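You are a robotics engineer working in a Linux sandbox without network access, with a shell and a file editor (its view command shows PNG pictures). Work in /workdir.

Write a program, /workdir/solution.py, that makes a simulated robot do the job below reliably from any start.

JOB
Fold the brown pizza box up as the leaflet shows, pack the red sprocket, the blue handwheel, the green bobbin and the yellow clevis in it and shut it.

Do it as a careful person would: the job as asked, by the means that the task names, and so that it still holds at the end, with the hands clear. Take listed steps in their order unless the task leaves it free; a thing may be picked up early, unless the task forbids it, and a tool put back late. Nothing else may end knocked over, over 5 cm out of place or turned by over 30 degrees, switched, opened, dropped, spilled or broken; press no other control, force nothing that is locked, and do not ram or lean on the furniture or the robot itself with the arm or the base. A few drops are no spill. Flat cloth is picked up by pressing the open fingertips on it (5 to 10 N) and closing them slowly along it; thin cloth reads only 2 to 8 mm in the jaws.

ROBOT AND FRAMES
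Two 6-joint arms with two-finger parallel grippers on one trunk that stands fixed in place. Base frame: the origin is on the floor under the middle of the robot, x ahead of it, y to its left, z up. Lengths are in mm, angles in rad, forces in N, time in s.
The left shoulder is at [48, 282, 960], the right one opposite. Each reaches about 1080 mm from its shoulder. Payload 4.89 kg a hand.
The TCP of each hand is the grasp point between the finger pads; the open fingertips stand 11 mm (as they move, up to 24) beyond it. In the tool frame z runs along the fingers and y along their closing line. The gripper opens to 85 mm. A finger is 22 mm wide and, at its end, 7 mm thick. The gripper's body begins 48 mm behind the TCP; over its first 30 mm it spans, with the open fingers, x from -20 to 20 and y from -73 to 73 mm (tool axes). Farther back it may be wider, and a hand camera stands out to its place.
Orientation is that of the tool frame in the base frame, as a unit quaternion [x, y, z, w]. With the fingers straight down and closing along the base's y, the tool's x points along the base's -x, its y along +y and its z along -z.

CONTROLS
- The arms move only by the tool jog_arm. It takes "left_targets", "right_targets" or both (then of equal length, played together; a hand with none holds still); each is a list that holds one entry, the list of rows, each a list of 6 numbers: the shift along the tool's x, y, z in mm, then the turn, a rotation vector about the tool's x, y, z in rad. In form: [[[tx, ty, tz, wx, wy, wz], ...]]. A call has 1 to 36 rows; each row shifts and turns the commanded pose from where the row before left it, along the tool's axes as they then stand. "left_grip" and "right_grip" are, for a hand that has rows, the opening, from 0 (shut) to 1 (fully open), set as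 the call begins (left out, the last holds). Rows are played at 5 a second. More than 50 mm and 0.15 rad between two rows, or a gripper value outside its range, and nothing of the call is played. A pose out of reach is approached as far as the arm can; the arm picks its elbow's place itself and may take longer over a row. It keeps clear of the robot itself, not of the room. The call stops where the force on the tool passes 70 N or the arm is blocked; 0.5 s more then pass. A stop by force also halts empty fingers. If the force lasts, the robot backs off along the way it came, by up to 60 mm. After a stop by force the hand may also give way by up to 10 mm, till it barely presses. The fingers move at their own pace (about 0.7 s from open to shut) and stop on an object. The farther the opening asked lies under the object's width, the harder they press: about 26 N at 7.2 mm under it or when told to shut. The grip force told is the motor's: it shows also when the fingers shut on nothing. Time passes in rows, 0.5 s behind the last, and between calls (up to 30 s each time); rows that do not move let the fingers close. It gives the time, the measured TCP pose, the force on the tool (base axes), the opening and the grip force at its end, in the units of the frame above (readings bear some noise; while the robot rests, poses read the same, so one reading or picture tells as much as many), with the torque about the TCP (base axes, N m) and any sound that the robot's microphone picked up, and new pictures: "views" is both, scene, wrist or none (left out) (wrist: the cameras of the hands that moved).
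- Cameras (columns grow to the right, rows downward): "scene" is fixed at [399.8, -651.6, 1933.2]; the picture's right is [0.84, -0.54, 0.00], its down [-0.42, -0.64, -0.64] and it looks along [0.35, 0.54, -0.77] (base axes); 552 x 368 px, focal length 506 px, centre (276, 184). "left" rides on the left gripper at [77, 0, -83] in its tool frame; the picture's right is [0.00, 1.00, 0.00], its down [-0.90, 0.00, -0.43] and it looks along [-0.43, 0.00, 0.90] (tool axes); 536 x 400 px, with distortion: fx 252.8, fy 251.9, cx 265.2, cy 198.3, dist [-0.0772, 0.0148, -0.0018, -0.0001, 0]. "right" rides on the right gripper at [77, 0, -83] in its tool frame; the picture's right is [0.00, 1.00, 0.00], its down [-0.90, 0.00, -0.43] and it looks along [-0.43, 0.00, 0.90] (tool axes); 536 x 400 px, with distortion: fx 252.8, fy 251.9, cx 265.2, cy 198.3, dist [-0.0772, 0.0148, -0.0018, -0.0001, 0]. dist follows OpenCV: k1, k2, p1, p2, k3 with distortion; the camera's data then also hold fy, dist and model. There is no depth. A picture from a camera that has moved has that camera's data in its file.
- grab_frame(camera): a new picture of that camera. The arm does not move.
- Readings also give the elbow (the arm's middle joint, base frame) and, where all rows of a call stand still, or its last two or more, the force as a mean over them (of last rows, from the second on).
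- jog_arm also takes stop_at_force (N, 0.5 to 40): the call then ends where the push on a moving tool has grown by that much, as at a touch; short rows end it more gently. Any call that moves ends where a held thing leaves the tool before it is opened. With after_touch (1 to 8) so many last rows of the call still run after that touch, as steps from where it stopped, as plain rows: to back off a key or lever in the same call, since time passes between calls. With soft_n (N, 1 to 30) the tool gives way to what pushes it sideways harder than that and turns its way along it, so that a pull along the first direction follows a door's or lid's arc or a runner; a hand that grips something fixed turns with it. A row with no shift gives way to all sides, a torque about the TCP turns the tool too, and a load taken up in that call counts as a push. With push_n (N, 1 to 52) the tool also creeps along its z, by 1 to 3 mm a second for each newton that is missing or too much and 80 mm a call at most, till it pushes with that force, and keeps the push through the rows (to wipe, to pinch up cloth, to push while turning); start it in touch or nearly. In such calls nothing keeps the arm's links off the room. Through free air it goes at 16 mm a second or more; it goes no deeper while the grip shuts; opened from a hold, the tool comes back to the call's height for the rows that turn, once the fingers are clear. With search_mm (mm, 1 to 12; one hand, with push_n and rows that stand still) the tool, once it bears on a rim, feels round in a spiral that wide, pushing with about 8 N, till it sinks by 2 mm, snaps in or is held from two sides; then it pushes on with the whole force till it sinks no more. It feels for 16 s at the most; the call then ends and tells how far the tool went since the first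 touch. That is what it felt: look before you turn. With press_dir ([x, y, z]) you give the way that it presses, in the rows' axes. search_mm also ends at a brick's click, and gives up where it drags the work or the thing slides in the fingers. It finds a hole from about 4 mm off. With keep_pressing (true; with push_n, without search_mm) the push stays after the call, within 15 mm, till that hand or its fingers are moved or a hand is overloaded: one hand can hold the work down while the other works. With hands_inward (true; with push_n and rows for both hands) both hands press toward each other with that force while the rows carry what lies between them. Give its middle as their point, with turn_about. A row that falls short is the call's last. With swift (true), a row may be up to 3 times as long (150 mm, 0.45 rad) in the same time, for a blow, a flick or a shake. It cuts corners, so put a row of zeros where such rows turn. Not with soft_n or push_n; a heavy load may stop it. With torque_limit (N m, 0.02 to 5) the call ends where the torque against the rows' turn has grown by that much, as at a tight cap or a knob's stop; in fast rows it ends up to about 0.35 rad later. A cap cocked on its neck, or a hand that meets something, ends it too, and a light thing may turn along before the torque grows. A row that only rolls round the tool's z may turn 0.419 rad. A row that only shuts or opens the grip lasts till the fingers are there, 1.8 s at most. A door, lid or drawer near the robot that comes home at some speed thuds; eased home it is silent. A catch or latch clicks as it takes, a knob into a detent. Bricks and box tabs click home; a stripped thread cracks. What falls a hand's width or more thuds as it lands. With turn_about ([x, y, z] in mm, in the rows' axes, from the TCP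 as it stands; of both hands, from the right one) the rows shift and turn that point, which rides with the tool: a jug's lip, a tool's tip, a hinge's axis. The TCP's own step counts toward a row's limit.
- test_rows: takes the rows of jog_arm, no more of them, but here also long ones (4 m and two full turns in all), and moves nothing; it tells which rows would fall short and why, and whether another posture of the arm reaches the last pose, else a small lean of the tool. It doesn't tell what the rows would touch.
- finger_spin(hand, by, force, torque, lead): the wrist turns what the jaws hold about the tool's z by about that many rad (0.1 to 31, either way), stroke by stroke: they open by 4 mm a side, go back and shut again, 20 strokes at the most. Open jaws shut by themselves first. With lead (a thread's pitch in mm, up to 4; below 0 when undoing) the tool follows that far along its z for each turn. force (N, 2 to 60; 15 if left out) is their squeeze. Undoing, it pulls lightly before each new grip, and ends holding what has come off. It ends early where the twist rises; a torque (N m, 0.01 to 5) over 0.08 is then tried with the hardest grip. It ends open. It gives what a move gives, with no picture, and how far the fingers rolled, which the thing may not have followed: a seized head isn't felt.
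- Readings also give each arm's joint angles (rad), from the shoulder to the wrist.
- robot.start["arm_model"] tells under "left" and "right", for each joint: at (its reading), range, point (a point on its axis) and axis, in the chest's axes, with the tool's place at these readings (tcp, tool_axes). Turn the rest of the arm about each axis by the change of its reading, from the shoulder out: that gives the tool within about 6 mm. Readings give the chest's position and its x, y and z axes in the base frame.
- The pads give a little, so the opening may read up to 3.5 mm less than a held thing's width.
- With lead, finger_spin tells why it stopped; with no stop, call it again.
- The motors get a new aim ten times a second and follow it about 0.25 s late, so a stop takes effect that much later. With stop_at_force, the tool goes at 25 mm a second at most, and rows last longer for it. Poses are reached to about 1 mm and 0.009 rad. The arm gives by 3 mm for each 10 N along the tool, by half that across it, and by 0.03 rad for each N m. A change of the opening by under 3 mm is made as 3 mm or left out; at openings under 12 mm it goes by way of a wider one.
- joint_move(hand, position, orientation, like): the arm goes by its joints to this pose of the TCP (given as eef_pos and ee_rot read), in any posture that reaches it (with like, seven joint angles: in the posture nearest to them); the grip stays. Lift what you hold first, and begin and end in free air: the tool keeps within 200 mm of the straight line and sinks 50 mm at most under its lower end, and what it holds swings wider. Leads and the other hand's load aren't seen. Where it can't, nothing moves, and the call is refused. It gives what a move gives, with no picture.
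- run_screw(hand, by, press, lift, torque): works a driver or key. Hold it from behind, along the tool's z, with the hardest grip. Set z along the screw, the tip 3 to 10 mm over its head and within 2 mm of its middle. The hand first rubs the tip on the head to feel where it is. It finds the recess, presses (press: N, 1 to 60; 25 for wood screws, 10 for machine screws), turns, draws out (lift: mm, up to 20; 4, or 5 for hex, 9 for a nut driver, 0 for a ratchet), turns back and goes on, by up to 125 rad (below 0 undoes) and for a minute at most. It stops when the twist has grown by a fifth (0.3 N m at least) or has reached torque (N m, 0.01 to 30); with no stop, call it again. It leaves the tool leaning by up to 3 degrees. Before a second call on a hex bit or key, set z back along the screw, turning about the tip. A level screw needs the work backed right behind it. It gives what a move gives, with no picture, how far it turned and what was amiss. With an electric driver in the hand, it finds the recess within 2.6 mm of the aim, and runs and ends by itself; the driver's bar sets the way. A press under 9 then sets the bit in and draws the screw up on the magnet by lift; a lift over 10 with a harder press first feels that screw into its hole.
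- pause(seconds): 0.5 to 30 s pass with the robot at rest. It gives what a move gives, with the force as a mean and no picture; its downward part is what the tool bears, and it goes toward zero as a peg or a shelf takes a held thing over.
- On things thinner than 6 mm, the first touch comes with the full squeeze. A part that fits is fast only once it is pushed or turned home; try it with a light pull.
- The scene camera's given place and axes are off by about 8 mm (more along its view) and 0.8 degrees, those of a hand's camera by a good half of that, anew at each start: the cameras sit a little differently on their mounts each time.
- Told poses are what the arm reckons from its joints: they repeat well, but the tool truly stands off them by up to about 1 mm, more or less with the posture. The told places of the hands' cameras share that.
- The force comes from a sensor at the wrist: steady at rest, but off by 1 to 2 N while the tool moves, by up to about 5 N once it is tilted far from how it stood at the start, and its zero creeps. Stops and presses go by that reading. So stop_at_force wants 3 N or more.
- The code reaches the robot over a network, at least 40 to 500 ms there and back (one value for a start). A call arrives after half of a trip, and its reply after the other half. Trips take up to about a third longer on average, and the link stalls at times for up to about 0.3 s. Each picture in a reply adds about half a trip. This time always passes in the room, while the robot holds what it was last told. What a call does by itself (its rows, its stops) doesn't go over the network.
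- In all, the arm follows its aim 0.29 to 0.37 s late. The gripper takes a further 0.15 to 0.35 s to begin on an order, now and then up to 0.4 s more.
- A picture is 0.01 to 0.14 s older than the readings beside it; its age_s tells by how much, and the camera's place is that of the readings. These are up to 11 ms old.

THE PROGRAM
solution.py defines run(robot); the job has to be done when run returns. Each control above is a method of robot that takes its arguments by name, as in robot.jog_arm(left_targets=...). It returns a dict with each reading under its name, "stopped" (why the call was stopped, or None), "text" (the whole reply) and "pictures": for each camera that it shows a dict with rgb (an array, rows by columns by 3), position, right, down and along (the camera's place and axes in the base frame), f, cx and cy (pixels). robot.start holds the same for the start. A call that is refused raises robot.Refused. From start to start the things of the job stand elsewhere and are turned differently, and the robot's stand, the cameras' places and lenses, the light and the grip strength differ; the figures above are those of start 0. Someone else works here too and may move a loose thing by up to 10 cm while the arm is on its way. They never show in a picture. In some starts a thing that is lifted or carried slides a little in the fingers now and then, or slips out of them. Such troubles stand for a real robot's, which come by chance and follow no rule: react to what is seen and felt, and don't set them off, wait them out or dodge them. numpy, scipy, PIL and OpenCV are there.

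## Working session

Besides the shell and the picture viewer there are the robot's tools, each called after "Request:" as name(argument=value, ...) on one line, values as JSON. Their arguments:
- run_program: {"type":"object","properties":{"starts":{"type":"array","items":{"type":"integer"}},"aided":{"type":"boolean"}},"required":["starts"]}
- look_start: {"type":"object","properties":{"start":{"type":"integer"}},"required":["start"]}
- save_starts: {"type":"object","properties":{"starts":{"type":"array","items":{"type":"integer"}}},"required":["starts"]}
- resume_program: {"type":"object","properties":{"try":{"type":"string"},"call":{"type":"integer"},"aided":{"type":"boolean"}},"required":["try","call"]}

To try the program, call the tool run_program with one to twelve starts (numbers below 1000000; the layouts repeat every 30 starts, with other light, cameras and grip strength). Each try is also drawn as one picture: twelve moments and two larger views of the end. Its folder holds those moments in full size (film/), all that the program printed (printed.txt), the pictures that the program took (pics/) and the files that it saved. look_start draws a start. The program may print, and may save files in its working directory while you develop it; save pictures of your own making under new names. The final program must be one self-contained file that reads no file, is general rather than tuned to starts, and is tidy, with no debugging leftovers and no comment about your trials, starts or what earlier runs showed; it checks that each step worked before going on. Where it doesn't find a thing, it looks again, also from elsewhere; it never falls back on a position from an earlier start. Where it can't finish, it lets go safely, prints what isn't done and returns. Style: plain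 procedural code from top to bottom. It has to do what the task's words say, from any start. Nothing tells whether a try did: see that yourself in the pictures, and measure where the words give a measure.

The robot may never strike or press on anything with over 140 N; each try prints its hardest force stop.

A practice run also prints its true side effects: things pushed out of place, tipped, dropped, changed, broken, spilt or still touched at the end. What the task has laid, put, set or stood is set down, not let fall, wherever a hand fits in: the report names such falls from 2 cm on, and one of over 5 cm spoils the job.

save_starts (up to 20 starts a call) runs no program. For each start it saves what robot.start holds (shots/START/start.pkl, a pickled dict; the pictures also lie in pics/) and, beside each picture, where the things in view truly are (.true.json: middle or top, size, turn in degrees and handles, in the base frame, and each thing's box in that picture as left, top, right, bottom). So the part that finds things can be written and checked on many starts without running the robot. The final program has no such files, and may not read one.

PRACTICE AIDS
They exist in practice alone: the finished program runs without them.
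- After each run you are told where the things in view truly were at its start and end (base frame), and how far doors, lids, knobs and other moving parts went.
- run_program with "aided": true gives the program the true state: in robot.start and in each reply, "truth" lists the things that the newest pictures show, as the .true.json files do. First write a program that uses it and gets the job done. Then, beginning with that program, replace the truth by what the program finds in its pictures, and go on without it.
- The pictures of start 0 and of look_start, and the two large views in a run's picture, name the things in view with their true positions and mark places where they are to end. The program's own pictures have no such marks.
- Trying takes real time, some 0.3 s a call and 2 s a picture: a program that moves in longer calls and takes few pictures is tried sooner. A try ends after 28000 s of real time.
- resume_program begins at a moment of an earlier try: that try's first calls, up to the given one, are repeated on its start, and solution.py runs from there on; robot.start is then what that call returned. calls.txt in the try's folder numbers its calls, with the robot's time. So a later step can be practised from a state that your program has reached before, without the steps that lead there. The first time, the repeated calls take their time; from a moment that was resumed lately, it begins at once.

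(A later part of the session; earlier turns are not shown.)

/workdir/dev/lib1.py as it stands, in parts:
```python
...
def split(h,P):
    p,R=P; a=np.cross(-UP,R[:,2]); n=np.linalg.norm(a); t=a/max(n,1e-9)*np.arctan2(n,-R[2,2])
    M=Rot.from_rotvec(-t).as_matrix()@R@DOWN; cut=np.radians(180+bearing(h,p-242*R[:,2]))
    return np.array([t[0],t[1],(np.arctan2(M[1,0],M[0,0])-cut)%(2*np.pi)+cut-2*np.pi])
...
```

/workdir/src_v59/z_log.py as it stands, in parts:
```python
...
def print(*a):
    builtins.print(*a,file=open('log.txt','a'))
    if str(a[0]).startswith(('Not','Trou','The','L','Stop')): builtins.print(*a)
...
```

Request:
run_program(starts=[1777,1808,1843,1874,1905,1936,1968,2001,2035,2067,2099,2112], aided=false)

```text
start 1777: the program ran to its end; ended at 1080 s after 409 calls; force stops 0; side effects: none; picture: runs/060_start1777/film.png
truly, at the start (base frame, mm): brown pizza box middle [769.0, 187.0, 741.0], turned -154.0 degrees; red sprocket middle [685.0, -353.0, 750.0], turned 76.0 degrees; brown pizza box inside top [769.0, 185.0, 743.0], turned -154.0 degrees; blue handwheel middle [807.0, -215.0, 751.0], turned 62.0 degrees; green bobbin middle [953.0, -301.0, 752.0], turned -104.0 degrees; yellow clevis middle [890.0, -222.0, 750.0], turned 158.0 degrees; brown pizza box right side middle [664.0, 135.0, 741.0], turned to 0.0 degrees (shut 90.0, open 0.0); brown pizza box right front ear middle [610.0, 245.0, 741.0], turned to -0.0 degrees (shut 90.0, open 0.0); brown pizza box right back ear middle [718.0, 27.0, 741.0], turned to 0.0 degrees (shut 90.0, open 0.0); brown pizza box front wall middle [715.0, 296.0, 741.0], turned to -0.0 degrees (shut 90.0, open 0.0); brown pizza box wall top middle [703.0, 321.0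, 741.0], turned to -0.0 degrees (shut 90.0, open 0.0); brown pizza box inner wall middle [691.0, 345.0, 741.0], turned to 0.0 degrees (shut 90.0, open 0.0); brown pizza box back wall middle [822.0, 78.0, 741.0], turned to -0.0 degrees (shut 90.0, open 0.0); brown pizza box right lid wing middle [779.0, -76.0, 741.0], turned to 0.0 degrees (shut 90.0, open 0.0); brown pizza box left side middle [873.0, 238.0, 741.0], turned to 0.0 degrees (shut 90.0, open 0.0); brown pizza box left front ear middle [819.0, 348.0, 741.0], turned to -0.0 degrees (shut 90.0, open 0.0)
truly, at the end (base frame, mm): brown pizza box lid middle [748.0, 172.0, 790.0], turned to 89.7 degrees (shut 90.0, open 0.0); brown pizza box left lid wing middle [751.0, 85.0, 771.0], turned to 87.7 degrees (shut 90.0, open 0.0); brown pizza box right lid wing middle [752.0, 260.0, 771.0], turned to 87.7 degrees (shut 90.0, open 0.0); brown pizza box left side middle [752.0, 80.0, 766.0], turned to 89.3 degrees (shut 90.0, open 0.0); brown pizza box right side middle [754.0, 264.0, 766.0], turned to 89.3 degrees (shut 90.0, open 0.0); brown pizza box back wall middle [657.0, 173.0, 766.0], turned to 90.3 degrees (shut 90.0, open 0.0); brown pizza box wall top middle [847.0, 171.0, 790.0], turned to 90.9 degrees (shut 90.0, open 0.0); brown pizza box lid flap middle [840.0, 172.0, 770.0], turned to 90.4 degrees (shut 90.0, open 0.0); brown pizza box inner wall middle [843.0, 172.0, 766.0], turned to 88.3 degrees (shut 90.0, open 0.0); brown pizza box front wall middle [850.0, 171.0, 766.0], turned to 89.4 degrees (shut 90.0, open 0.0)
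truly, parts that move: brown pizza box right side turns from 90 (shut) to 0 (open) degrees: 0 at the start, 0 to 139.5 on the way, 89.3 at the end; brown pizza box right front ear turns from 90 (shut) to 0 (open) degrees: -0 at the start, -10.3 to 143.1 on the way, 89.6 at the end; brown pizza box right back ear turns from 90 (shut) to 0 (open) degrees: 0 at the start, -10.3 to 142 on the way, 89.8 at the end; brown pizza box front wall turns from 90 (shut) to 0 (open) degrees: -0 at the start, -0 to 91.1 on the way, 89.4 at the end; brown pizza box wall top turns from 90 (shut) to 0 (open) degrees: -0 at the start, -0 to 93 on the way, 90.9 at the end; brown pizza box inner wall turns from 90 (shut) to 0 (open) degrees: 0 at the start, -1.2 to 123.6 on the way, 88.3 at the end; brown pizza box back wall turns from 90 (shut) to 0 (open) degrees: -0 at the start, -3.5 to 90.5 on the way, 90.3 at the end; brown pizza box right lid wing turns from 90 (shut) to 0 (open) degrees: 0 at the start, 0 to 117.9 on the way, 87.7 at the end
The box is folded, packed and shut.

start 1808: the program ran to its end; ended at 1154 s after 424 calls; force stops 0; side effects: none; picture: runs/060_start1808/film.png
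truly, at the start (base frame, mm): brown pizza box middle [861.0, 324.0, 741.0], turned 175.0 degrees; red sprocket middle [701.0, -133.0, 750.0], turned 86.0 degrees; brown pizza box inside top [861.0, 323.0, 743.0], turned 175.0 degrees; blue handwheel middle [970.0, -128.0, 751.0], turned 69.0 degrees; green bobbin middle [804.0, -230.0, 752.0], turned 13.0 degrees; yellow clevis middle [830.0, -138.0, 750.0], turned 40.0 degrees; brown pizza box right side middle [745.0, 334.0, 741.0], turned to 0.0 degrees (shut 90.0, open 0.0); brown pizza box right back ear middle [735.0, 214.0, 741.0], turned to 0.0 degrees (shut 90.0, open 0.0); brown pizza box right front ear middle [755.0, 456.0, 741.0], turned to -0.0 degrees (shut 90.0, open 0.0); brown pizza box back wall middle [851.0, 203.0, 741.0], turned to -0.0 degrees (shut 90.0, open 0.0); brown pizza box front wall middle [871.0, 445.0, 741.0], turned to -0.0 degrees (shut 90.0, open 0.0); brown pizza box wall top middle [873.0, 473.0, 741.0], turned to -0.0 degrees (shut 90.0, open 0.0); brown pizza box inner wall middle [875.0, 500.0, 741.0], turned to 0.0 degrees (shut 90.0, open 0.0); brown pizza box right lid wing middle [735.0, 93.0, 741.0], turned to 0.0 degrees (shut 90.0, open 0.0); brown pizza box left side middle [976.0, 315.0, 741.0], turned to 0.0 degrees (shut 90.0, open 0.0); brown pizza box lid middle [841.0, 88.0, 741.0], turned to 0.0 degrees (shut 90.0, open 0.0)
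truly, at the end (base frame, mm): brown pizza box lid middle [748.0, 172.0, 790.0], turned to 89.8 degrees (shut 90.0, open 0.0); brown pizza box right lid wing middle [749.0, 260.0, 771.0], turned to 87.7 degrees (shut 90.0, open 0.0); brown pizza box left lid wing middle [753.0, 85.0, 771.0], turned to 87.7 degrees (shut 90.0, open 0.0); brown pizza box right side middle [751.0, 264.0, 766.0], turned to 89.3 degrees (shut 90.0, open 0.0); brown pizza box left side middle [755.0, 81.0, 766.0], turned to 89.3 degrees (shut 90.0, open 0.0); brown pizza box back wall middle [656.0, 170.0, 766.0], turned to 90.2 degrees (shut 90.0, open 0.0); brown pizza box wall top middle [846.0, 175.0, 790.0], turned to 91.4 degrees (shut 90.0, open 0.0); brown pizza box lid flap middle [839.0, 174.0, 770.0], turned to 90.4 degrees (shut 90.0, open 0.0); brown pizza box inner wall middle [842.0, 174.0, 766.0], turned to 87.8 degrees (shut 90.0, open 0.0); brown pizza box front wall middle [850.0, 175.0, 766.0], turned to 89.4 degrees (shut 90.0, open 0.0)
truly, parts that move: brown pizza box right side turns from 90 (shut) to 0 (open) degrees: 0 at the start, 0 to 140.1 on the way, 89.3 at the end; brown pizza box right back ear turns from 90 (shut) to 0 (open) degrees: 0 at the start, -11.6 to 142.5 on the way, 89.7 at the end; brown pizza box right front ear turns from 90 (shut) to 0 (open) degrees: -0 at the start, -11.6 to 142.5 on the way, 89.6 at the end; brown pizza box back wall turns from 90 (shut) to 0 (open) degrees: -0 at the start, -3.5 to 90.5 on the way, 90.2 at the end; brown pizza box front wall turns from 90 (shut) to 0 (open) degrees: -0 at the start, -0 to 91.1 on the way, 89.4 at the end; brown pizza box wall top turns from 90 (shut) to 0 (open) degrees: -0 at the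 start, -0 to 92.8 on the way, 91.4 at the end; brown pizza box inner wall turns from 90 (shut) to 0 (open) degrees: 0 at the start, -0.6 to 122.2 on the way, 87.8 at the end; brown pizza box right lid wing turns from 90 (shut) to 0 (open) degrees: 0 at the start, 0 to 118.2 on the way, 87.7 at the end
The box is folded, packed and shut.

start 1843: the program ran to its end; ended at 1096 s after 395 calls; force stops 0; side effects: none; picture: runs/060_start1843/film.png
truly, at the start (base frame, mm): brown pizza box middle [823.0, 154.0, 741.0], turned -10.0 degrees; red sprocket middle [663.0, -125.0, 750.0], turned 86.0 degrees; brown pizza box inside top [823.0, 156.0, 743.0], turned -10.0 degrees; blue handwheel middle [796.0, -170.0, 751.0], turned -9.0 degrees; green bobbin middle [939.0, -164.0, 752.0], turned -80.0 degrees; yellow clevis middle [795.0, -266.0, 750.0], turned 19.0 degrees; brown pizza box left side middle [708.0, 175.0, 741.0], turned to 0.0 degrees (shut 90.0, open 0.0); brown pizza box left front ear middle [687.0, 54.0, 741.0], turned to -0.0 degrees (shut 90.0, open 0.0); brown pizza box left back ear middle [729.0, 293.0, 741.0], turned to 0.0 degrees (shut 90.0, open 0.0); brown pizza box front wall middle [801.0, 35.0, 741.0], turned to -0.0 degrees (shut 90.0, open 0.0); brown pizza box back wall middle [844.0, 274.0, 741.0], turned to -0.0 degrees (shut 90.0, open 0.0); brown pizza box wall top middle [797.0, 7.0, 741.0], turned to -0.0 degrees (shut 90.0, open 0.0); brown pizza box left lid wing middle [760.0, 410.0, 741.0], turned to 0.0 degrees (shut 90.0, open 0.0); brown pizza box inner wall middle [792.0, -20.0, 741.0], turned to 0.0 degrees (shut 90.0, open 0.0)
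truly, at the end (base frame, mm): brown pizza box lid middle [758.0, 170.0, 790.0], turned to 90.8 degrees (shut 90.0, open 0.0); brown pizza box right lid wing middle [762.0, 258.0, 771.0], turned to 87.8 degrees (shut 90.0, open 0.0); brown pizza box left lid wing middle [761.0, 82.0, 771.0], turned to 87.8 degrees (shut 90.0, open 0.0); brown pizza box right side middle [764.0, 262.0, 766.0], turned to 89.4 degrees (shut 90.0, open 0.0); brown pizza box left side middle [764.0, 78.0, 766.0], turned to 89.4 degrees (shut 90.0, open 0.0); brown pizza box back wall middle [667.0, 170.0, 766.0], turned to 89.3 degrees (shut 90.0, open 0.0); brown pizza box wall top middle [857.0, 170.0, 790.0], turned to 91.8 degrees (shut 90.0, open 0.0); brown pizza box lid flap middle [850.0, 170.0, 770.0], turned to 89.2 degrees (shut 90.0, open 0.0); brown pizza box inner wall middle [854.0, 170.0, 766.0], turned to 87.4 degrees (shut 90.0, open 0.0); brown pizza box front wall middle [861.0, 170.0, 766.0], turned to 89.4 degrees (shut 90.0, open 0.0)
truly, parts that move: brown pizza box left side turns from 90 (shut) to 0 (open) degrees: 0 at the start, 0 to 139.2 on the way, 89.4 at the end; brown pizza box left front ear turns from 90 (shut) to 0 (open) degrees: -0 at the start, -9.7 to 144.3 on the way, 89.6 at the end; brown pizza box left back ear turns from 90 (shut) to 0 (open) degrees: 0 at the start, -9.7 to 142.1 on the way, 89.5 at the end; brown pizza box front wall turns from 90 (shut) to 0 (open) degrees: -0 at the start, -0 to 91.1 on the way, 89.4 at the end; brown pizza box back wall turns from 90 (shut) to 0 (open) degrees: -0 at the start, -3.5 to 90.5 on the way, 89.3 at the end; brown pizza box wall top turns from 90 (shut) to 0 (open) degrees: -0 at the start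, -0 to 94.7 on the way, 91.8 at the end; brown pizza box left lid wing turns from 90 (shut) to 0 (open) degrees: 0 at the start, -1 to 117.6 on the way, 87.8 at the end; brown pizza box inner wall turns from 90 (shut) to 0 (open) degrees: 0 at the start, -1.6 to 123 on the way, 87.4 at the end
The box is folded, packed and shut.

start 1874: the program ran to its end; ended at 1068 s after 417 calls; force stops 0; side effects: none; picture: runs/060_start1874/film.png
truly, at the start (base frame, mm): brown pizza box middle [754.0, 258.0, 741.0], turned 179.0 degrees; red sprocket middle [752.0, -290.0, 750.0], turned -44.0 degrees; brown pizza box inside top [754.0, 256.0, 743.0], turned 179.0 degrees; blue handwheel middle [741.0, -184.0, 751.0], turned 76.0 degrees; green bobbin middle [637.0, -269.0, 752.0], turned -163.0 degrees; yellow clevis middle [946.0, -158.0, 750.0], turned 53.0 degrees; brown pizza box right side middle [638.0, 259.0, 741.0], turned to 0.0 degrees (shut 90.0, open 0.0); brown pizza box right front ear middle [639.0, 381.0, 741.0], turned to -0.0 degrees (shut 90.0, open 0.0); brown pizza box right back ear middle [637.0, 138.0, 741.0], turned to 0.0 degrees (shut 90.0, open 0.0); brown pizza box front wall middle [755.0, 379.0, 741.0], turned to -0.0 degrees (shut 90.0, open 0.0); brown pizza box back wall middle [753.0, 136.0, 741.0], turned to -0.0 degrees (shut 90.0, open 0.0); brown pizza box wall top middle [756.0, 407.0, 741.0], turned to -0.0 degrees (shut 90.0, open 0.0); brown pizza box inner wall middle [756.0, 434.0, 741.0], turned to 0.0 degrees (shut 90.0, open 0.0); brown pizza box right lid wing middle [645.0, 18.0, 741.0], turned to 0.0 degrees (shut 90.0, open 0.0); brown pizza box left side middle [870.0, 256.0, 741.0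], turned to 0.0 degrees (shut 90.0, open 0.0); brown pizza box left front ear middle [871.0, 379.0, 741.0], turned to -0.0 degrees (shut 90.0, open 0.0)
truly, at the end (base frame, mm): brown pizza box lid middle [749.0, 170.0, 790.0], turned to 90.9 degrees (shut 90.0, open 0.0); brown pizza box right lid wing middle [749.0, 258.0, 771.0], turned to 87.8 degrees (shut 90.0, open 0.0); brown pizza box left lid wing middle [755.0, 82.0, 771.0], turned to 87.8 degrees (shut 90.0, open 0.0); brown pizza box right side middle [751.0, 262.0, 766.0], turned to 89.4 degrees (shut 90.0, open 0.0); brown pizza box left side middle [758.0, 78.0, 766.0], turned to 89.4 degrees (shut 90.0, open 0.0); brown pizza box back wall middle [658.0, 167.0, 766.0], turned to 89.1 degrees (shut 90.0, open 0.0); brown pizza box wall top middle [848.0, 173.0, 790.0], turned to 92.2 degrees (shut 90.0, open 0.0); brown pizza box lid flap middle [840.0, 173.0, 770.0], turned to 89.0 degrees (shut 90.0, open 0.0); brown pizza box inner wall middle [844.0, 173.0, 766.0], turned to 87.0 degrees (shut 90.0, open 0.0); brown pizza box front wall middle [851.0, 173.0, 766.0], turned to 89.4 degrees (shut 90.0, open 0.0)
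truly, parts that move: brown pizza box right side turns from 90 (shut) to 0 (open) degrees: 0 at the start, 0 to 140.1 on the way, 89.4 at the end; brown pizza box right front ear turns from 90 (shut) to 0 (open) degrees: -0 at the start, -11.6 to 143.2 on the way, 89.6 at the end; brown pizza box right back ear turns from 90 (shut) to 0 (open) degrees: 0 at the start, -11.6 to 142.3 on the way, 89.5 at the end; brown pizza box front wall turns from 90 (shut) to 0 (open) degrees: -0 at the start, -0 to 91.1 on the way, 89.4 at the end; brown pizza box back wall turns from 90 (shut) to 0 (open) degrees: -0 at the start, -3.5 to 90.5 on the way, 89.1 at the end; brown pizza box wall top turns from 90 (shut) to 0 (open) degrees: -0 at the start, -0 to 94.4 on the way, 92.2 at the end; brown pizza box inner wall turns from 90 (shut) to 0 (open) degrees: 0 at the start, -1 to 123.3 on the way, 87 at the end; brown pizza box right lid wing turns from 90 (shut) to 0 (open) degrees: 0 at the start, 0 to 118.1 on the way, 87.8 at the end
Trouble while packing the green bobbin: the hand came down on something
The box is folded, packed and shut.

start 1905: the program ran to its end; ended at 1036 s after 409 calls; force stops 0; side effects: none; picture: runs/060_start1905/film.png
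truly, at the start (base frame, mm): brown pizza box middle [757.0, 225.0, 741.0], turned -11.0 degrees; red sprocket middle [681.0, -155.0, 750.0], turned 66.0 degrees; brown pizza box inside top [757.0, 227.0, 743.0], turned -11.0 degrees; blue handwheel middle [764.0, -78.0, 751.0], turned -96.0 degrees; green bobbin middle [863.0, -169.0, 752.0], turned -159.0 degrees; yellow clevis middle [855.0, -65.0, 750.0], turned -28.0 degrees; brown pizza box left back ear middle [666.0, 366.0, 741.0], turned to 0.0 degrees (shut 90.0, open 0.0); brown pizza box back wall middle [780.0, 344.0, 741.0], turned to -0.0 degrees (shut 90.0, open 0.0); brown pizza box left side middle [643.0, 248.0, 741.0], turned to 0.0 degrees (shut 90.0, open 0.0); brown pizza box left lid wing middle [699.0, 482.0, 741.0], turned to 0.0 degrees (shut 90.0, open 0.0); brown pizza box lid middle [802.0, 458.0, 741.0], turned to 0.0 degrees (shut 90.0, open 0.0); brown pizza box right back ear middle [894.0, 321.0, 741.0], turned to 0.0 degrees (shut 90.0, open 0.0); brown pizza box left front ear middle [619.0, 127.0, 741.0], turned to -0.0 degrees (shut 90.0, open 0.0); brown pizza box right lid wing middle [907.0, 441.0, 741.0], turned to 0.0 degrees (shut 90.0, open 0.0); brown pizza box right side middle [871.0, 203.0, 741.0], turned to 0.0 degrees (shut 90.0, open 0.0); brown pizza box lid flap middle [824.0, 568.0, 741.0], turned to 0.0 degrees (shut 90.0, open 0.0)
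truly, at the end (base frame, mm): brown pizza box lid middle [746.0, 171.0, 791.0], turned to 90.9 degrees (shut 90.0, open 0.0); brown pizza box right lid wing middle [750.0, 259.0, 771.0], turned to 87.7 degrees (shut 90.0, open 0.0); brown pizza box left lid wing middle [747.0, 83.0, 771.0], turned to 87.7 degrees (shut 90.0, open 0.0); brown pizza box right side middle [753.0, 263.0, 766.0], turned to 89.2 degrees (shut 90.0, open 0.0); brown pizza box left side middle [750.0, 79.0, 766.0], turned to 89.2 degrees (shut 90.0, open 0.0); brown pizza box back wall middle [654.0, 172.0, 766.0], turned to 89.1 degrees (shut 90.0, open 0.0); brown pizza box wall top middle [845.0, 169.0, 791.0], turned to 90.4 degrees (shut 90.0, open 0.0); brown pizza box lid flap middle [837.0, 169.0, 770.0], turned to 89.1 degrees (shut 90.0, open 0.0); brown pizza box inner wall middle [841.0, 169.0, 766.0], turned to 88.8 degrees (shut 90.0, open 0.0); brown pizza box front wall middle [848.0, 169.0, 766.0], turned to 89.4 degrees (shut 90.0, open 0.0)
truly, parts that move: brown pizza box left back ear turns from 90 (shut) to 0 (open) degrees: 0 at the start, -8.3 to 142.2 on the way, 89.5 at the end; brown pizza box back wall turns from 90 (shut) to 0 (open) degrees: -0 at the start, -3.5 to 90.5 on the way, 89.1 at the end; brown pizza box left side turns from 90 (shut) to 0 (open) degrees: 0 at the start, 0 to 138.6 on the way, 89.2 at the end; brown pizza box left lid wing turns from 90 (shut) to 0 (open) degrees: 0 at the start, -1.2 to 117.9 on the way, 87.7 at the end; brown pizza box lid turns from 90 (shut) to 0 (open) degrees: 0 at the start, -10.9 to 90.9 on the way, 90.9 at the end; brown pizza box right back ear turns from 90 (shut) to 0 (open) degrees: 0 at the start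, -10 to 142.2 on the way, 89.5 at the end; brown pizza box left front ear turns from 90 (shut) to 0 (open) degrees: -0 at the start, -8.3 to 143.8 on the way, 89.6 at the end; brown pizza box right lid wing turns from 90 (shut) to 0 (open) degrees: 0 at the start, 0 to 117.5 on the way, 87.7 at the end
Trouble while packing the yellow clevis: stopped in row 7 (right hand): the held thing left the tool; the commanded pose is now the measured one
The box is folded, packed and shut.

start 1936: the program ran to its end; ended at 1009 s after 396 calls; force stops 0; side effects: none; picture: runs/060_start1936/film.png
truly, at the start (base frame, mm): brown pizza box middle [774.0, 99.0, 741.0], turned 23.0 degrees; red sprocket middle [831.0, -237.0, 750.0], turned 46.0 degrees; brown pizza box inside top [774.0, 100.0, 743.0], turned 23.0 degrees; blue handwheel middle [734.0, -294.0, 751.0], turned 71.0 degrees; green bobbin middle [728.0, -365.0, 752.0], turned 151.0 degrees; yellow clevis middle [914.0, -193.0, 750.0], turned 24.0 degrees; brown pizza box left back ear middle [621.0, 165.0, 741.0], turned to 0.0 degrees (shut 90.0, open 0.0); brown pizza box left side middle [667.0, 54.0, 741.0], turned to 0.0 degrees (shut 90.0, open 0.0); brown pizza box left lid wing middle [584.0, 280.0, 741.0], turned to 0.0 degrees (shut 90.0, open 0.0); brown pizza box back wall middle [728.0, 211.0, 741.0], turned to -0.0 degrees (shut 90.0, open 0.0); brown pizza box left front ear middle [715.0, -59.0, 741.0], turned to -0.0 degrees (shut 90.0, open 0.0); brown pizza box lid middle [683.0, 318.0, 741.0], turned to -0.0 degrees (shut 90.0, open 0.0); brown pizza box front wall middle [821.0, -13.0, 741.0], turned to -0.0 degrees (shut 90.0, open 0.0)
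truly, at the end (base frame, mm): brown pizza box lid middle [743.0, 171.0, 790.0], turned to 90.8 degrees (shut 90.0, open 0.0); brown pizza box right lid wing middle [745.0, 259.0, 771.0], turned to 87.7 degrees (shut 90.0, open 0.0); brown pizza box left lid wing middle [748.0, 84.0, 771.0], turned to 87.7 degrees (shut 90.0, open 0.0); brown pizza box right side middle [747.0, 263.0, 766.0], turned to 89.3 degrees (shut 90.0, open 0.0); brown pizza box left side middle [751.0, 80.0, 766.0], turned to 89.3 degrees (shut 90.0, open 0.0); brown pizza box back wall middle [652.0, 169.0, 766.0], turned to 89.2 degrees (shut 90.0, open 0.0); brown pizza box wall top middle [842.0, 173.0, 790.0], turned to 91.1 degrees (shut 90.0, open 0.0); brown pizza box lid flap middle [835.0, 173.0, 770.0], turned to 89.2 degrees (shut 90.0, open 0.0); brown pizza box inner wall middle [839.0, 173.0, 766.0], turned to 88.0 degrees (shut 90.0, open 0.0); brown pizza box front wall middle [846.0, 173.0, 766.0], turned to 89.4 degrees (shut 90.0, open 0.0)
truly, parts that move: brown pizza box left back ear turns from 90 (shut) to 0 (open) degrees: 0 at the start, -10.3 to 141.3 on the way, 89.5 at the end; brown pizza box left side turns from 90 (shut) to 0 (open) degrees: 0 at the start, 0 to 139.5 on the way, 89.3 at the end; brown pizza box left lid wing turns from 90 (shut) to 0 (open) degrees: 0 at the start, -1.8 to 117.3 on the way, 87.7 at the end; brown pizza box back wall turns from 90 (shut) to 0 (open) degrees: -0 at the start, -3.6 to 90.5 on the way, 89.2 at the end; brown pizza box left front ear turns from 90 (shut) to 0 (open) degrees: -0 at the start, -10.3 to 144.9 on the way, 89.6 at the end; brown pizza box lid turns from 90 (shut) to 0 (open) degrees: -0 at the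 start, -10.5 to 90.8 on the way, 90.8 at the end; brown pizza box front wall turns from 90 (shut) to 0 (open) degrees: -0 at the start, -0 to 91.3 on the way, 89.4 at the end; brown pizza box right lid wing turns from 90 (shut) to 0 (open) degrees: 0 at the start, 0 to 117.9 on the way, 87.7 at the end
The box is folded, packed and shut.

start 1968: the program ran to its end; ended at 1064 s after 420 calls; force stops 0; side effects: none; picture: runs/060_start1968/film.png
truly, at the start (base frame, mm): brown pizza box middle [827.0, 311.0, 741.0], turned -9.0 degrees; red sprocket middle [687.0, -186.0, 750.0], turned 139.0 degrees; brown pizza box inside top [828.0, 312.0, 743.0], turned -9.0 degrees; blue handwheel middle [776.0, -342.0, 751.0], turned 175.0 degrees; green bobbin middle [825.0, -182.0, 752.0], turned -148.0 degrees; yellow clevis middle [794.0, -252.0, 750.0], turned 53.0 degrees; brown pizza box left front ear middle [693.0, 209.0, 741.0], turned to -0.0 degrees (shut 90.0, open 0.0); brown pizza box left side middle [713.0, 330.0, 741.0], turned to 0.0 degrees (shut 90.0, open 0.0); brown pizza box front wall middle [807.0, 191.0, 741.0], turned to -0.0 degrees (shut 90.0, open 0.0); brown pizza box wall top middle [803.0, 164.0, 741.0], turned to -0.0 degrees (shut 90.0, open 0.0); brown pizza box inner wall middle [798.0, 137.0, 741.0], turned to 0.0 degrees (shut 90.0, open 0.0); brown pizza box left back ear middle [733.0, 449.0, 741.0], turned to 0.0 degrees (shut 90.0, open 0.0)
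truly, at the end (base frame, mm): brown pizza box lid middle [749.0, 171.0, 790.0], turned to 90.7 degrees (shut 90.0, open 0.0); brown pizza box right lid wing middle [751.0, 259.0, 771.0], turned to 87.8 degrees (shut 90.0, open 0.0); brown pizza box left lid wing middle [753.0, 84.0, 771.0], turned to 87.8 degrees (shut 90.0, open 0.0); brown pizza box right side middle [753.0, 263.0, 766.0], turned to 89.4 degrees (shut 90.0, open 0.0); brown pizza box left side middle [755.0, 80.0, 766.0], turned to 89.4 degrees (shut 90.0, open 0.0); brown pizza box back wall middle [657.0, 170.0, 766.0], turned to 89.4 degrees (shut 90.0, open 0.0); brown pizza box wall top middle [848.0, 172.0, 790.0], turned to 92.0 degrees (shut 90.0, open 0.0); brown pizza box lid flap middle [840.0, 172.0, 770.0], turned to 89.3 degrees (shut 90.0, open 0.0); brown pizza box inner wall middle [844.0, 172.0, 766.0], turned to 87.1 degrees (shut 90.0, open 0.0); brown pizza box front wall middle [851.0, 172.0, 766.0], turned to 89.4 degrees (shut 90.0, open 0.0)
truly, parts that move: brown pizza box left front ear turns from 90 (shut) to 0 (open) degrees: -0 at the start, -9.4 to 145.1 on the way, 89.6 at the end; brown pizza box left side turns from 90 (shut) to 0 (open) degrees: 0 at the start, 0 to 139 on the way, 89.4 at the end; brown pizza box front wall turns from 90 (shut) to 0 (open) degrees: -0 at the start, -0 to 90.6 on the way, 89.4 at the end; brown pizza box wall top turns from 90 (shut) to 0 (open) degrees: -0 at the start, -0 to 94.6 on the way, 92 at the end; brown pizza box inner wall turns from 90 (shut) to 0 (open) degrees: 0 at the start, -0.5 to 123.8 on the way, 87.1 at the end; brown pizza box left back ear turns from 90 (shut) to 0 (open) degrees: 0 at the start, -9.3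 to 143 on the way, 89.5 at the end; brown pizza box back wall turns from 90 (shut) to 0 (open) degrees: -0 at the start, -3.5 to 90.5 on the way, 89.4 at the end; brown pizza box left lid wing turns from 90 (shut) to 0 (open) degrees: 0 at the start, -1.4 to 117.8 on the way, 87.8 at the end
The box is folded, packed and shut.

start 2001: the program ran to its end; ended at 1050 s after 416 calls; force stops 0; side effects: none; picture: runs/060_start2001/film.png
truly, at the start (base frame, mm): brown pizza box middle [813.0, 338.0, 741.0], turned 9.0 degrees; red sprocket middle [657.0, -185.0, 750.0], turned 133.0 degrees; brown pizza box inside top [813.0, 339.0, 743.0], turned 9.0 degrees; blue handwheel middle [714.0, -281.0, 751.0], turned 108.0 degrees; green bobbin middle [760.0, -174.0, 752.0], turned -89.0 degrees; yellow clevis middle [805.0, -251.0, 750.0], turned -95.0 degrees; brown pizza box left front ear middle [718.0, 198.0, 741.0], turned to -0.0 degrees (shut 90.0, open 0.0); brown pizza box left side middle [698.0, 319.0, 741.0], turned to 0.0 degrees (shut 90.0, open 0.0); brown pizza box left back ear middle [679.0, 438.0, 741.0], turned to 0.0 degrees (shut 90.0, open 0.0); brown pizza box front wall middle [832.0, 218.0, 741.0], turned to -0.0 degrees (shut 90.0, open 0.0); brown pizza box wall top middle [837.0, 190.0, 741.0], turned to -0.0 degrees (shut 90.0, open 0.0); brown pizza box inner wall middle [841.0, 163.0, 741.0], turned to 0.0 degrees (shut 90.0, open 0.0)
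truly, at the end (base frame, mm): brown pizza box lid middle [749.0, 173.0, 791.0], turned to 89.7 degrees (shut 90.0, open 0.0); brown pizza box right lid wing middle [751.0, 260.0, 771.0], turned to 87.7 degrees (shut 90.0, open 0.0); brown pizza box left lid wing middle [755.0, 85.0, 771.0], turned to 87.7 degrees (shut 90.0, open 0.0); brown pizza box right side middle [752.0, 265.0, 766.0], turned to 89.2 degrees (shut 90.0, open 0.0); brown pizza box left side middle [756.0, 81.0, 766.0], turned to 89.2 degrees (shut 90.0, open 0.0); brown pizza box back wall middle [658.0, 171.0, 766.0], turned to 90.3 degrees (shut 90.0, open 0.0); brown pizza box wall top middle [848.0, 175.0, 791.0], turned to 89.0 degrees (shut 90.0, open 0.0); brown pizza box lid flap middle [841.0, 174.0, 771.0], turned to 90.5 degrees (shut 90.0, open 0.0); brown pizza box inner wall middle [844.0, 175.0, 767.0], turned to 90.1 degrees (shut 90.0, open 0.0); brown pizza box front wall middle [851.0, 175.0, 766.0], turned to 89.4 degrees (shut 90.0, open 0.0)
truly, parts that move: brown pizza box left front ear turns from 90 (shut) to 0 (open) degrees: -0 at the start, -10.6 to 144.5 on the way, 89.6 at the end; brown pizza box left side turns from 90 (shut) to 0 (open) degrees: 0 at the start, 0 to 139.6 on the way, 89.2 at the end; brown pizza box left back ear turns from 90 (shut) to 0 (open) degrees: 0 at the start, -10.6 to 140.6 on the way, 89.8 at the end; brown pizza box front wall turns from 90 (shut) to 0 (open) degrees: -0 at the start, -0 to 91.7 on the way, 89.4 at the end; brown pizza box wall top turns from 90 (shut) to 0 (open) degrees: -0 at the start, -0 to 91.5 on the way, 89 at the end; brown pizza box inner wall turns from 90 (shut) to 0 (open) degrees: 0 at the start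, -2.2 to 122.8 on the way, 90.1 at the end; brown pizza box back wall turns from 90 (shut) to 0 (open) degrees: -0 at the start, -3.5 to 90.5 on the way, 90.3 at the end; brown pizza box left lid wing turns from 90 (shut) to 0 (open) degrees: 0 at the start, 0 to 118 on the way, 87.7 at the end
The box is folded, packed and shut.

start 2035: the program ran to its end; ended at 1091 s after 385 calls; force stops 0; side effects: none; picture: runs/060_start2035/film.png
truly, at the start (base frame, mm): brown pizza box middle [777.0, 298.0, 741.0], turned 29.0 degrees; red sprocket middle [630.0, -98.0, 750.0], turned -64.0 degrees; brown pizza box inside top [776.0, 300.0, 743.0], turned 29.0 degrees; blue handwheel middle [871.0, -238.0, 751.0], turned 61.0 degrees; green bobbin middle [740.0, -199.0, 752.0], turned 65.0 degrees; yellow clevis middle [873.0, -160.0, 750.0], turned -7.0 degrees; brown pizza box left back ear middle [616.0, 347.0, 741.0], turned to 0.0 degrees (shut 90.0, open 0.0); brown pizza box back wall middle [717.0, 404.0, 741.0], turned to -0.0 degrees (shut 90.0, open 0.0); brown pizza box left side middle [675.0, 241.0, 741.0], turned to 0.0 degrees (shut 90.0, open 0.0); brown pizza box left lid wing middle [566.0, 456.0, 741.0], turned to 0.0 degrees (shut 90.0, open 0.0); brown pizza box lid middle [660.0, 505.0, 741.0], turned to -0.0 degrees (shut 90.0, open 0.0); brown pizza box right back ear middle [819.0, 460.0, 741.0], turned to 0.0 degrees (shut 90.0, open 0.0); brown pizza box left front ear middle [735.0, 135.0, 741.0], turned to -0.0 degrees (shut 90.0, open 0.0); brown pizza box right side middle [878.0, 355.0, 741.0], turned to 0.0 degrees (shut 90.0, open 0.0); brown pizza box right lid wing middle [752.0, 560.0, 741.0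], turned to 0.0 degrees (shut 90.0, open 0.0); brown pizza box front wall middle [836.0, 192.0, 741.0], turned to -0.0 degrees (shut 90.0, open 0.0)
truly, at the end (base frame, mm): brown pizza box lid middle [744.0, 172.0, 790.0], turned to 90.3 degrees (shut 90.0, open 0.0); brown pizza box left lid wing middle [746.0, 84.0, 771.0], turned to 87.7 degrees (shut 90.0, open 0.0); brown pizza box right lid wing middle [748.0, 259.0, 771.0], turned to 87.7 degrees (shut 90.0, open 0.0); brown pizza box left side middle [748.0, 80.0, 766.0], turned to 89.3 degrees (shut 90.0, open 0.0); brown pizza box right side middle [750.0, 263.0, 766.0], turned to 89.3 degrees (shut 90.0, open 0.0); brown pizza box back wall middle [652.0, 173.0, 766.0], turned to 89.7 degrees (shut 90.0, open 0.0); brown pizza box wall top middle [842.0, 171.0, 790.0], turned to 91.2 degrees (shut 90.0, open 0.0); brown pizza box lid flap middle [835.0, 171.0, 770.0], turned to 89.7 degrees (shut 90.0, open 0.0); brown pizza box inner wall middle [839.0, 171.0, 766.0], turned to 88.0 degrees (shut 90.0, open 0.0); brown pizza box front wall middle [846.0, 171.0, 766.0], turned to 89.4 degrees (shut 90.0, open 0.0)
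truly, parts that move: brown pizza box left back ear turns from 90 (shut) to 0 (open) degrees: 0 at the start, -9.2 to 143.3 on the way, 89.6 at the end; brown pizza box back wall turns from 90 (shut) to 0 (open) degrees: -0 at the start, -3.5 to 90.5 on the way, 89.7 at the end; brown pizza box left side turns from 90 (shut) to 0 (open) degrees: 0 at the start, 0 to 139 on the way, 89.3 at the end; brown pizza box left lid wing turns from 90 (shut) to 0 (open) degrees: 0 at the start, 0 to 117.3 on the way, 87.7 at the end; brown pizza box lid turns from 90 (shut) to 0 (open) degrees: -0 at the start, -11.2 to 90.3 on the way, 90.3 at the end; brown pizza box right back ear turns from 90 (shut) to 0 (open) degrees: 0 at the start, -11.1 to 141.8 on the way, 89.6 at the end; brown pizza box left front ear turns from 90 (shut) to 0 (open) degrees: -0 at the start, -9.2 to 143.6 on the way, 89.6 at the end; brown pizza box right side turns from 90 (shut) to 0 (open) degrees: 0 at the start, 0 to 139.9 on the way, 89.3 at the end
The box is folded, packed and shut.

start 2067: the program ran to its end; ended at 1031 s after 409 calls; force stops 0; side effects: none; picture: runs/060_start2067/film.png
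truly, at the start (base frame, mm): brown pizza box middle [754.0, 166.0, 741.0], turned -26.0 degrees; red sprocket middle [732.0, -98.0, 750.0], turned -36.0 degrees; brown pizza box inside top [755.0, 167.0, 743.0], turned -26.0 degrees; blue handwheel middle [871.0, -208.0, 751.0], turned -163.0 degrees; green bobbin middle [886.0, -132.0, 752.0], turned 14.0 degrees; yellow clevis middle [662.0, -178.0, 750.0], turned 94.0 degrees; brown pizza box left side middle [650.0, 217.0, 741.0], turned to 0.0 degrees (shut 90.0, open 0.0); brown pizza box left front ear middle [596.0, 107.0, 741.0], turned to -0.0 degrees (shut 90.0, open 0.0); brown pizza box left back ear middle [704.0, 325.0, 741.0], turned to 0.0 degrees (shut 90.0, open 0.0); brown pizza box front wall middle [700.0, 57.0, 741.0], turned to -0.0 degrees (shut 90.0, open 0.0); brown pizza box back wall middle [808.0, 274.0, 741.0], turned to -0.0 degrees (shut 90.0, open 0.0); brown pizza box wall top middle [688.0, 32.0, 741.0], turned to -0.0 degrees (shut 90.0, open 0.0); brown pizza box inner wall middle [676.0, 7.0, 741.0], turned to 0.0 degrees (shut 90.0, open 0.0); far box printer door middle [685.0, -675.0, 1158.0], turned to 0.0 degrees (shut 0.0, open 110.0); brown pizza box left lid wing middle [766.0, 428.0, 741.0], turned to 0.0 degrees (shut 90.0, open 0.0); brown pizza box right side middle [858.0, 114.0, 741.0], turned to 0.0 degrees (shut 90.0, open 0.0)
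truly, at the end (base frame, mm): brown pizza box lid middle [747.0, 171.0, 790.0], turned to 90.1 degrees (shut 90.0, open 0.0); brown pizza box left lid wing middle [749.0, 83.0, 771.0], turned to 87.8 degrees (shut 90.0, open 0.0); brown pizza box right lid wing middle [752.0, 258.0, 771.0], turned to 87.8 degrees (shut 90.0, open 0.0); brown pizza box left side middle [750.0, 79.0, 766.0], turned to 89.4 degrees (shut 90.0, open 0.0); brown pizza box right side middle [754.0, 262.0, 766.0], turned to 89.4 degrees (shut 90.0, open 0.0); brown pizza box back wall middle [655.0, 172.0, 766.0], turned to 89.9 degrees (shut 90.0, open 0.0); brown pizza box wall top middle [846.0, 169.0, 790.0], turned to 91.7 degrees (shut 90.0, open 0.0); brown pizza box lid flap middle [838.0, 169.0, 770.0], turned to 90.0 degrees (shut 90.0, open 0.0); brown pizza box inner wall middle [842.0, 169.0, 766.0], turned to 87.5 degrees (shut 90.0, open 0.0); brown pizza box front wall middle [849.0, 169.0, 766.0], turned to 89.4 degrees (shut 90.0, open 0.0)
truly, parts that move: brown pizza box left side turns from 90 (shut) to 0 (open) degrees: 0 at the start, 0 to 138.4 on the way, 89.4 at the end; brown pizza box left front ear turns from 90 (shut) to 0 (open) degrees: -0 at the start, -8 to 143.9 on the way, 89.6 at the end; brown pizza box left back ear turns from 90 (shut) to 0 (open) degrees: 0 at the start, -8 to 142.3 on the way, 89.6 at the end; brown pizza box front wall turns from 90 (shut) to 0 (open) degrees: -0 at the start, -0 to 90.6 on the way, 89.4 at the end; brown pizza box back wall turns from 90 (shut) to 0 (open) degrees: -0 at the start, -3.5 to 90.5 on the way, 89.9 at the end; brown pizza box wall top turns from 90 (shut) to 0 (open) degrees: -0 at the start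, -0 to 94 on the way, 91.7 at the end; brown pizza box inner wall turns from 90 (shut) to 0 (open) degrees: 0 at the start, -0.2 to 121.7 on the way, 87.5 at the end; far box printer door turns from 0 (shut) to 110 (open) degrees: 0 at the start, 0 to 0 on the way, 0 at the end
The box is folded, packed and shut.

start 2099: the program ran to its end; ended at 1173 s after 443 calls; force stops 0; side effects: none; picture: runs/060_start2099/film.png
truly, at the start (base frame, mm): brown pizza box middle [742.0, 283.0, 741.0], turned -162.0 degrees; red sprocket middle [661.0, -295.0, 750.0], turned 32.0 degrees; brown pizza box inside top [742.0, 281.0, 743.0], turned -162.0 degrees; blue handwheel middle [769.0, -174.0, 751.0], turned -20.0 degrees; green bobbin middle [876.0, -296.0, 752.0], turned -52.0 degrees; yellow clevis middle [910.0, -198.0, 750.0], turned 4.0 degrees; brown pizza box right side middle [631.0, 247.0, 741.0], turned to 0.0 degrees (shut 90.0, open 0.0); brown pizza box right front ear middle [594.0, 364.0, 741.0], turned to -0.0 degrees (shut 90.0, open 0.0); brown pizza box right back ear middle [669.0, 132.0, 741.0], turned to 0.0 degrees (shut 90.0, open 0.0); brown pizza box front wall middle [705.0, 398.0, 741.0], turned to -0.0 degrees (shut 90.0, open 0.0); brown pizza box wall top middle [696.0, 425.0, 741.0], turned to -0.0 degrees (shut 90.0, open 0.0); brown pizza box back wall middle [779.0, 168.0, 741.0], turned to -0.0 degrees (shut 90.0, open 0.0); brown pizza box inner wall middle [688.0, 451.0, 741.0], turned to 0.0 degrees (shut 90.0, open 0.0); brown pizza box left side middle [852.0, 319.0, 741.0], turned to 0.0 degrees (shut 90.0, open 0.0); brown pizza box right lid wing middle [715.0, 21.0, 741.0], turned to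 0.0 degrees (shut 90.0, open 0.0); brown pizza box left front ear middle [815.0, 435.0, 741.0], turned to -0.0 degrees (shut 90.0, open 0.0)
truly, at the end (base frame, mm): brown pizza box lid middle [748.0, 232.0, 790.0], turned to 91.0 degrees (shut 90.0, open 0.0); brown pizza box right lid wing middle [747.0, 320.0, 771.0], turned to 87.8 degrees (shut 90.0, open 0.0); brown pizza box left lid wing middle [756.0, 144.0, 771.0], turned to 87.8 degrees (shut 90.0, open 0.0); brown pizza box right side middle [750.0, 324.0, 766.0], turned to 89.5 degrees (shut 90.0, open 0.0); brown pizza box left side middle [758.0, 141.0, 766.0], turned to 89.5 degrees (shut 90.0, open 0.0); brown pizza box back wall middle [657.0, 228.0, 766.0], turned to 89.1 degrees (shut 90.0, open 0.0); brown pizza box wall top middle [847.0, 237.0, 790.0], turned to 92.4 degrees (shut 90.0, open 0.0); brown pizza box lid flap middle [840.0, 236.0, 770.0], turned to 89.0 degrees (shut 90.0, open 0.0); brown pizza box inner wall middle [844.0, 237.0, 766.0], turned to 86.8 degrees (shut 90.0, open 0.0); brown pizza box front wall middle [851.0, 237.0, 766.0], turned to 89.4 degrees (shut 90.0, open 0.0)
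truly, parts that move: brown pizza box right side turns from 90 (shut) to 0 (open) degrees: 0 at the start, 0 to 140.8 on the way, 89.5 at the end; brown pizza box right front ear turns from 90 (shut) to 0 (open) degrees: -0 at the start, -13.1 to 141 on the way, 89.6 at the end; brown pizza box right back ear turns from 90 (shut) to 0 (open) degrees: 0 at the start, -13 to 141.9 on the way, 89.5 at the end; brown pizza box front wall turns from 90 (shut) to 0 (open) degrees: -0 at the start, -0 to 90.6 on the way, 89.4 at the end; brown pizza box wall top turns from 90 (shut) to 0 (open) degrees: -0 at the start, -0 to 94.7 on the way, 92.4 at the end; brown pizza box back wall turns from 90 (shut) to 0 (open) degrees: -0 at the start, -3.5 to 90.5 on the way, 89.1 at the end; brown pizza box inner wall turns from 90 (shut) to 0 (open) degrees: 0 at the start, -0.7 to 122.4 on the way, 86.8 at the end; brown pizza box left side turns from 90 (shut) to 0 (open) degrees: 0 at the start, 0 to 138.9 on the way, 89.5 at the end
Trouble while packing the red sprocket: stopped in row 21 (right hand): the held thing left the tool; the commanded pose is now the measured one
The box is folded, packed and shut.

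start 2112: the program ran to its end; ended at 1049 s after 402 calls; force stops 0; side effects: none; picture: runs/060_start2112/film.png
truly, at the start (base frame, mm): brown pizza box middle [796.0, 249.0, 741.0], turned -28.0 degrees; red sprocket middle [941.0, -323.0, 750.0], turned -3.0 degrees; brown pizza box inside top [797.0, 251.0, 743.0], turned -28.0 degrees; blue handwheel middle [822.0, -314.0, 751.0], turned 138.0 degrees; green bobbin middle [753.0, -211.0, 752.0], turned 141.0 degrees; yellow clevis middle [957.0, -217.0, 750.0], turned 93.0 degrees; brown pizza box left front ear middle [636.0, 196.0, 741.0], turned to -0.0 degrees (shut 90.0, open 0.0); brown pizza box inner wall middle [713.0, 94.0, 741.0], turned to 0.0 degrees (shut 90.0, open 0.0); brown pizza box wall top middle [726.0, 118.0, 741.0], turned to -0.0 degrees (shut 90.0, open 0.0); brown pizza box front wall middle [739.0, 142.0, 741.0], turned to -0.0 degrees (shut 90.0, open 0.0); brown pizza box left side middle [694.0, 304.0, 741.0], turned to 0.0 degrees (shut 90.0, open 0.0); brown pizza box right front ear middle [841.0, 87.0, 741.0], turned to -0.0 degrees (shut 90.0, open 0.0)
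truly, at the end (base frame, mm): brown pizza box lid middle [765.0, 171.0, 791.0], turned to 89.7 degrees (shut 90.0, open 0.0); brown pizza box left lid wing middle [766.0, 83.0, 771.0], turned to 87.7 degrees (shut 90.0, open 0.0); brown pizza box right lid wing middle [772.0, 259.0, 771.0], turned to 87.7 degrees (shut 90.0, open 0.0); brown pizza box left side middle [767.0, 79.0, 766.0], turned to 89.2 degrees (shut 90.0, open 0.0); brown pizza box right side middle [773.0, 263.0, 766.0], turned to 89.2 degrees (shut 90.0, open 0.0); brown pizza box back wall middle [674.0, 174.0, 766.0], turned to 90.3 degrees (shut 90.0, open 0.0); brown pizza box wall top middle [864.0, 168.0, 791.0], turned to 90.2 degrees (shut 90.0, open 0.0); brown pizza box lid flap middle [856.0, 168.0, 770.0], turned to 90.5 degrees (shut 90.0, open 0.0); brown pizza box inner wall middle [860.0, 168.0, 766.0], turned to 89.0 degrees (shut 90.0, open 0.0); brown pizza box front wall middle [867.0, 168.0, 766.0], turned to 89.4 degrees (shut 90.0, open 0.0)
truly, parts that move: brown pizza box left front ear turns from 90 (shut) to 0 (open) degrees: -0 at the start, -8.9 to 144.9 on the way, 89.6 at the end; brown pizza box inner wall turns from 90 (shut) to 0 (open) degrees: 0 at the start, -0.8 to 121.3 on the way, 89 at the end; brown pizza box wall top turns from 90 (shut) to 0 (open) degrees: -0 at the start, -0 to 91.6 on the way, 90.2 at the end; brown pizza box front wall turns from 90 (shut) to 0 (open) degrees: -0 at the start, -0 to 90.8 on the way, 89.4 at the end; brown pizza box left side turns from 90 (shut) to 0 (open) degrees: 0 at the start, 0 to 138.8 on the way, 89.2 at the end; brown pizza box right front ear turns from 90 (shut) to 0 (open) degrees: -0 at the start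, -10.8 to 141.7 on the way, 89.6 at the end; brown pizza box left back ear turns from 90 (shut) to 0 (open) degrees: 0 at the start, -8.9 to 142 on the way, 89.8 at the end; brown pizza box back wall turns from 90 (shut) to 0 (open) degrees: -0 at the start, -3.5 to 90.5 on the way, 90.3 at the end
The box is folded, packed and shut.
```

```bash
cd /workdir/runs; ls 060_start1777; ls 060_start1777/pics | tail -20; ls 060_start1777/film; for s in 1874 1905 2099; do echo == $s; cat 060_start$s/printed.txt; done; tail -5 060_start1777/calls.txt | cut -c1-200
```

```text
calls.txt
film
film.png
pics
printed.txt
solution.py
417_left.json
417_left.png
418_right.json
418_right.png
432_left.json
432_left.png
433_right.json
433_right.png
444_left.json
444_left.png
445_right.json
445_right.png
455_left.json
455_left.png
456_right.json
456_right.png
464_left.json
464_left.png
465_right.json
465_right.png
00_0s.png
01_36s.png
02_77s.png
03_122s.png
04_176s.png
05_247s.png
06_355s.png
07_501s.png
08_690s.png
09_809s.png
10_954s.png
11_1080s.png
== 1874
Trouble while packing the green bobbin: the hand came down on something
The box is folded, packed and shut.
== 1905
Trouble while packing the yellow clevis: stopped in row 7 (right hand): the held thing left the tool; the commanded pose is now the measured one
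The box is folded, packed and shut.
== 2099
Trouble while packing the red sprocket: stopped in row 21 (right hand): the held thing left the tool; the commanded pose is now the measured one
The box is folded, packed and shut.
405 1072.8 s pause
406 1077.4 s jog_arm
407 1079.0 s jog_arm
408 1079.2 s grab_frame
409 1079.5 s grab_frame
```

```bash
cd /workdir; cat > /tmp/mont.py <<'E'
import glob, os, sys, cv2, numpy as np
run=sys.argv[1]
tiles=[];ends=[]
for d in sorted(glob.glob(f'runs/{run}_start*')):
    L=sorted(glob.glob(d+'/pics/*_left.png'), key=lambda f:int(os.path.basename(f).split('_')[0]))
    pick=None
    for k,f in enumerate(L[::-1]):
        im=cv2.imread(f); hsv=cv2.cvtColor(im,cv2.COLOR_BGR2HSV)
        c=hsv[40:330,130:420]
        blue=((abs(c[...,0].astype(int)-110)<10)&(c[...,1]>110)&(c[...,2]>40)).sum()
        green=((abs(c[...,0].astype(int)-65)<15)&(c[...,1]>80)&(c[...,2]>40)).sum()
        if k>=3 and blue>150 and green>100: pick=f;break
    print(d,pick,k)
    for lst,f in ((tiles,pick),(ends,L[-1])):
        im=cv2.imread(f)[20:340,100:440].copy()
        cv2.putText(im,d.split('start')[1],(5,22),0,.7,(0,0,255),2)
        lst.append(im)
for n,lst in (('packed',tiles),('end',ends)):
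    cv2.imwrite(f'/tmp/{n}.png',np.vstack([np.hstack(lst[i:i+4]) for i in range(0,12,4)]))
E
python3 /tmp/mont.py 060
```

```text
runs/060_start1777 runs/060_start1777/pics/417_left.png 4
runs/060_start1808 runs/060_start1808/pics/430_left.png 4
runs/060_start1843 runs/060_start1843/pics/412_left.png 3
runs/060_start1874 runs/060_start1874/pics/435_left.png 3
runs/060_start1905 runs/060_start1905/pics/427_left.png 3
runs/060_start1936 runs/060_start1936/pics/413_left.png 3
runs/060_start1968 runs/060_start1968/pics/437_left.png 3
runs/060_start2001 runs/060_start2001/pics/421_left.png 4
runs/060_start2035 runs/060_start2035/pics/404_left.png 3
runs/060_start2067 runs/060_start2067/pics/427_left.png 3
runs/060_start2099 runs/060_start2099/pics/463_left.png 3
runs/060_start2112 runs/060_start2112/pics/407_left.png 4
```

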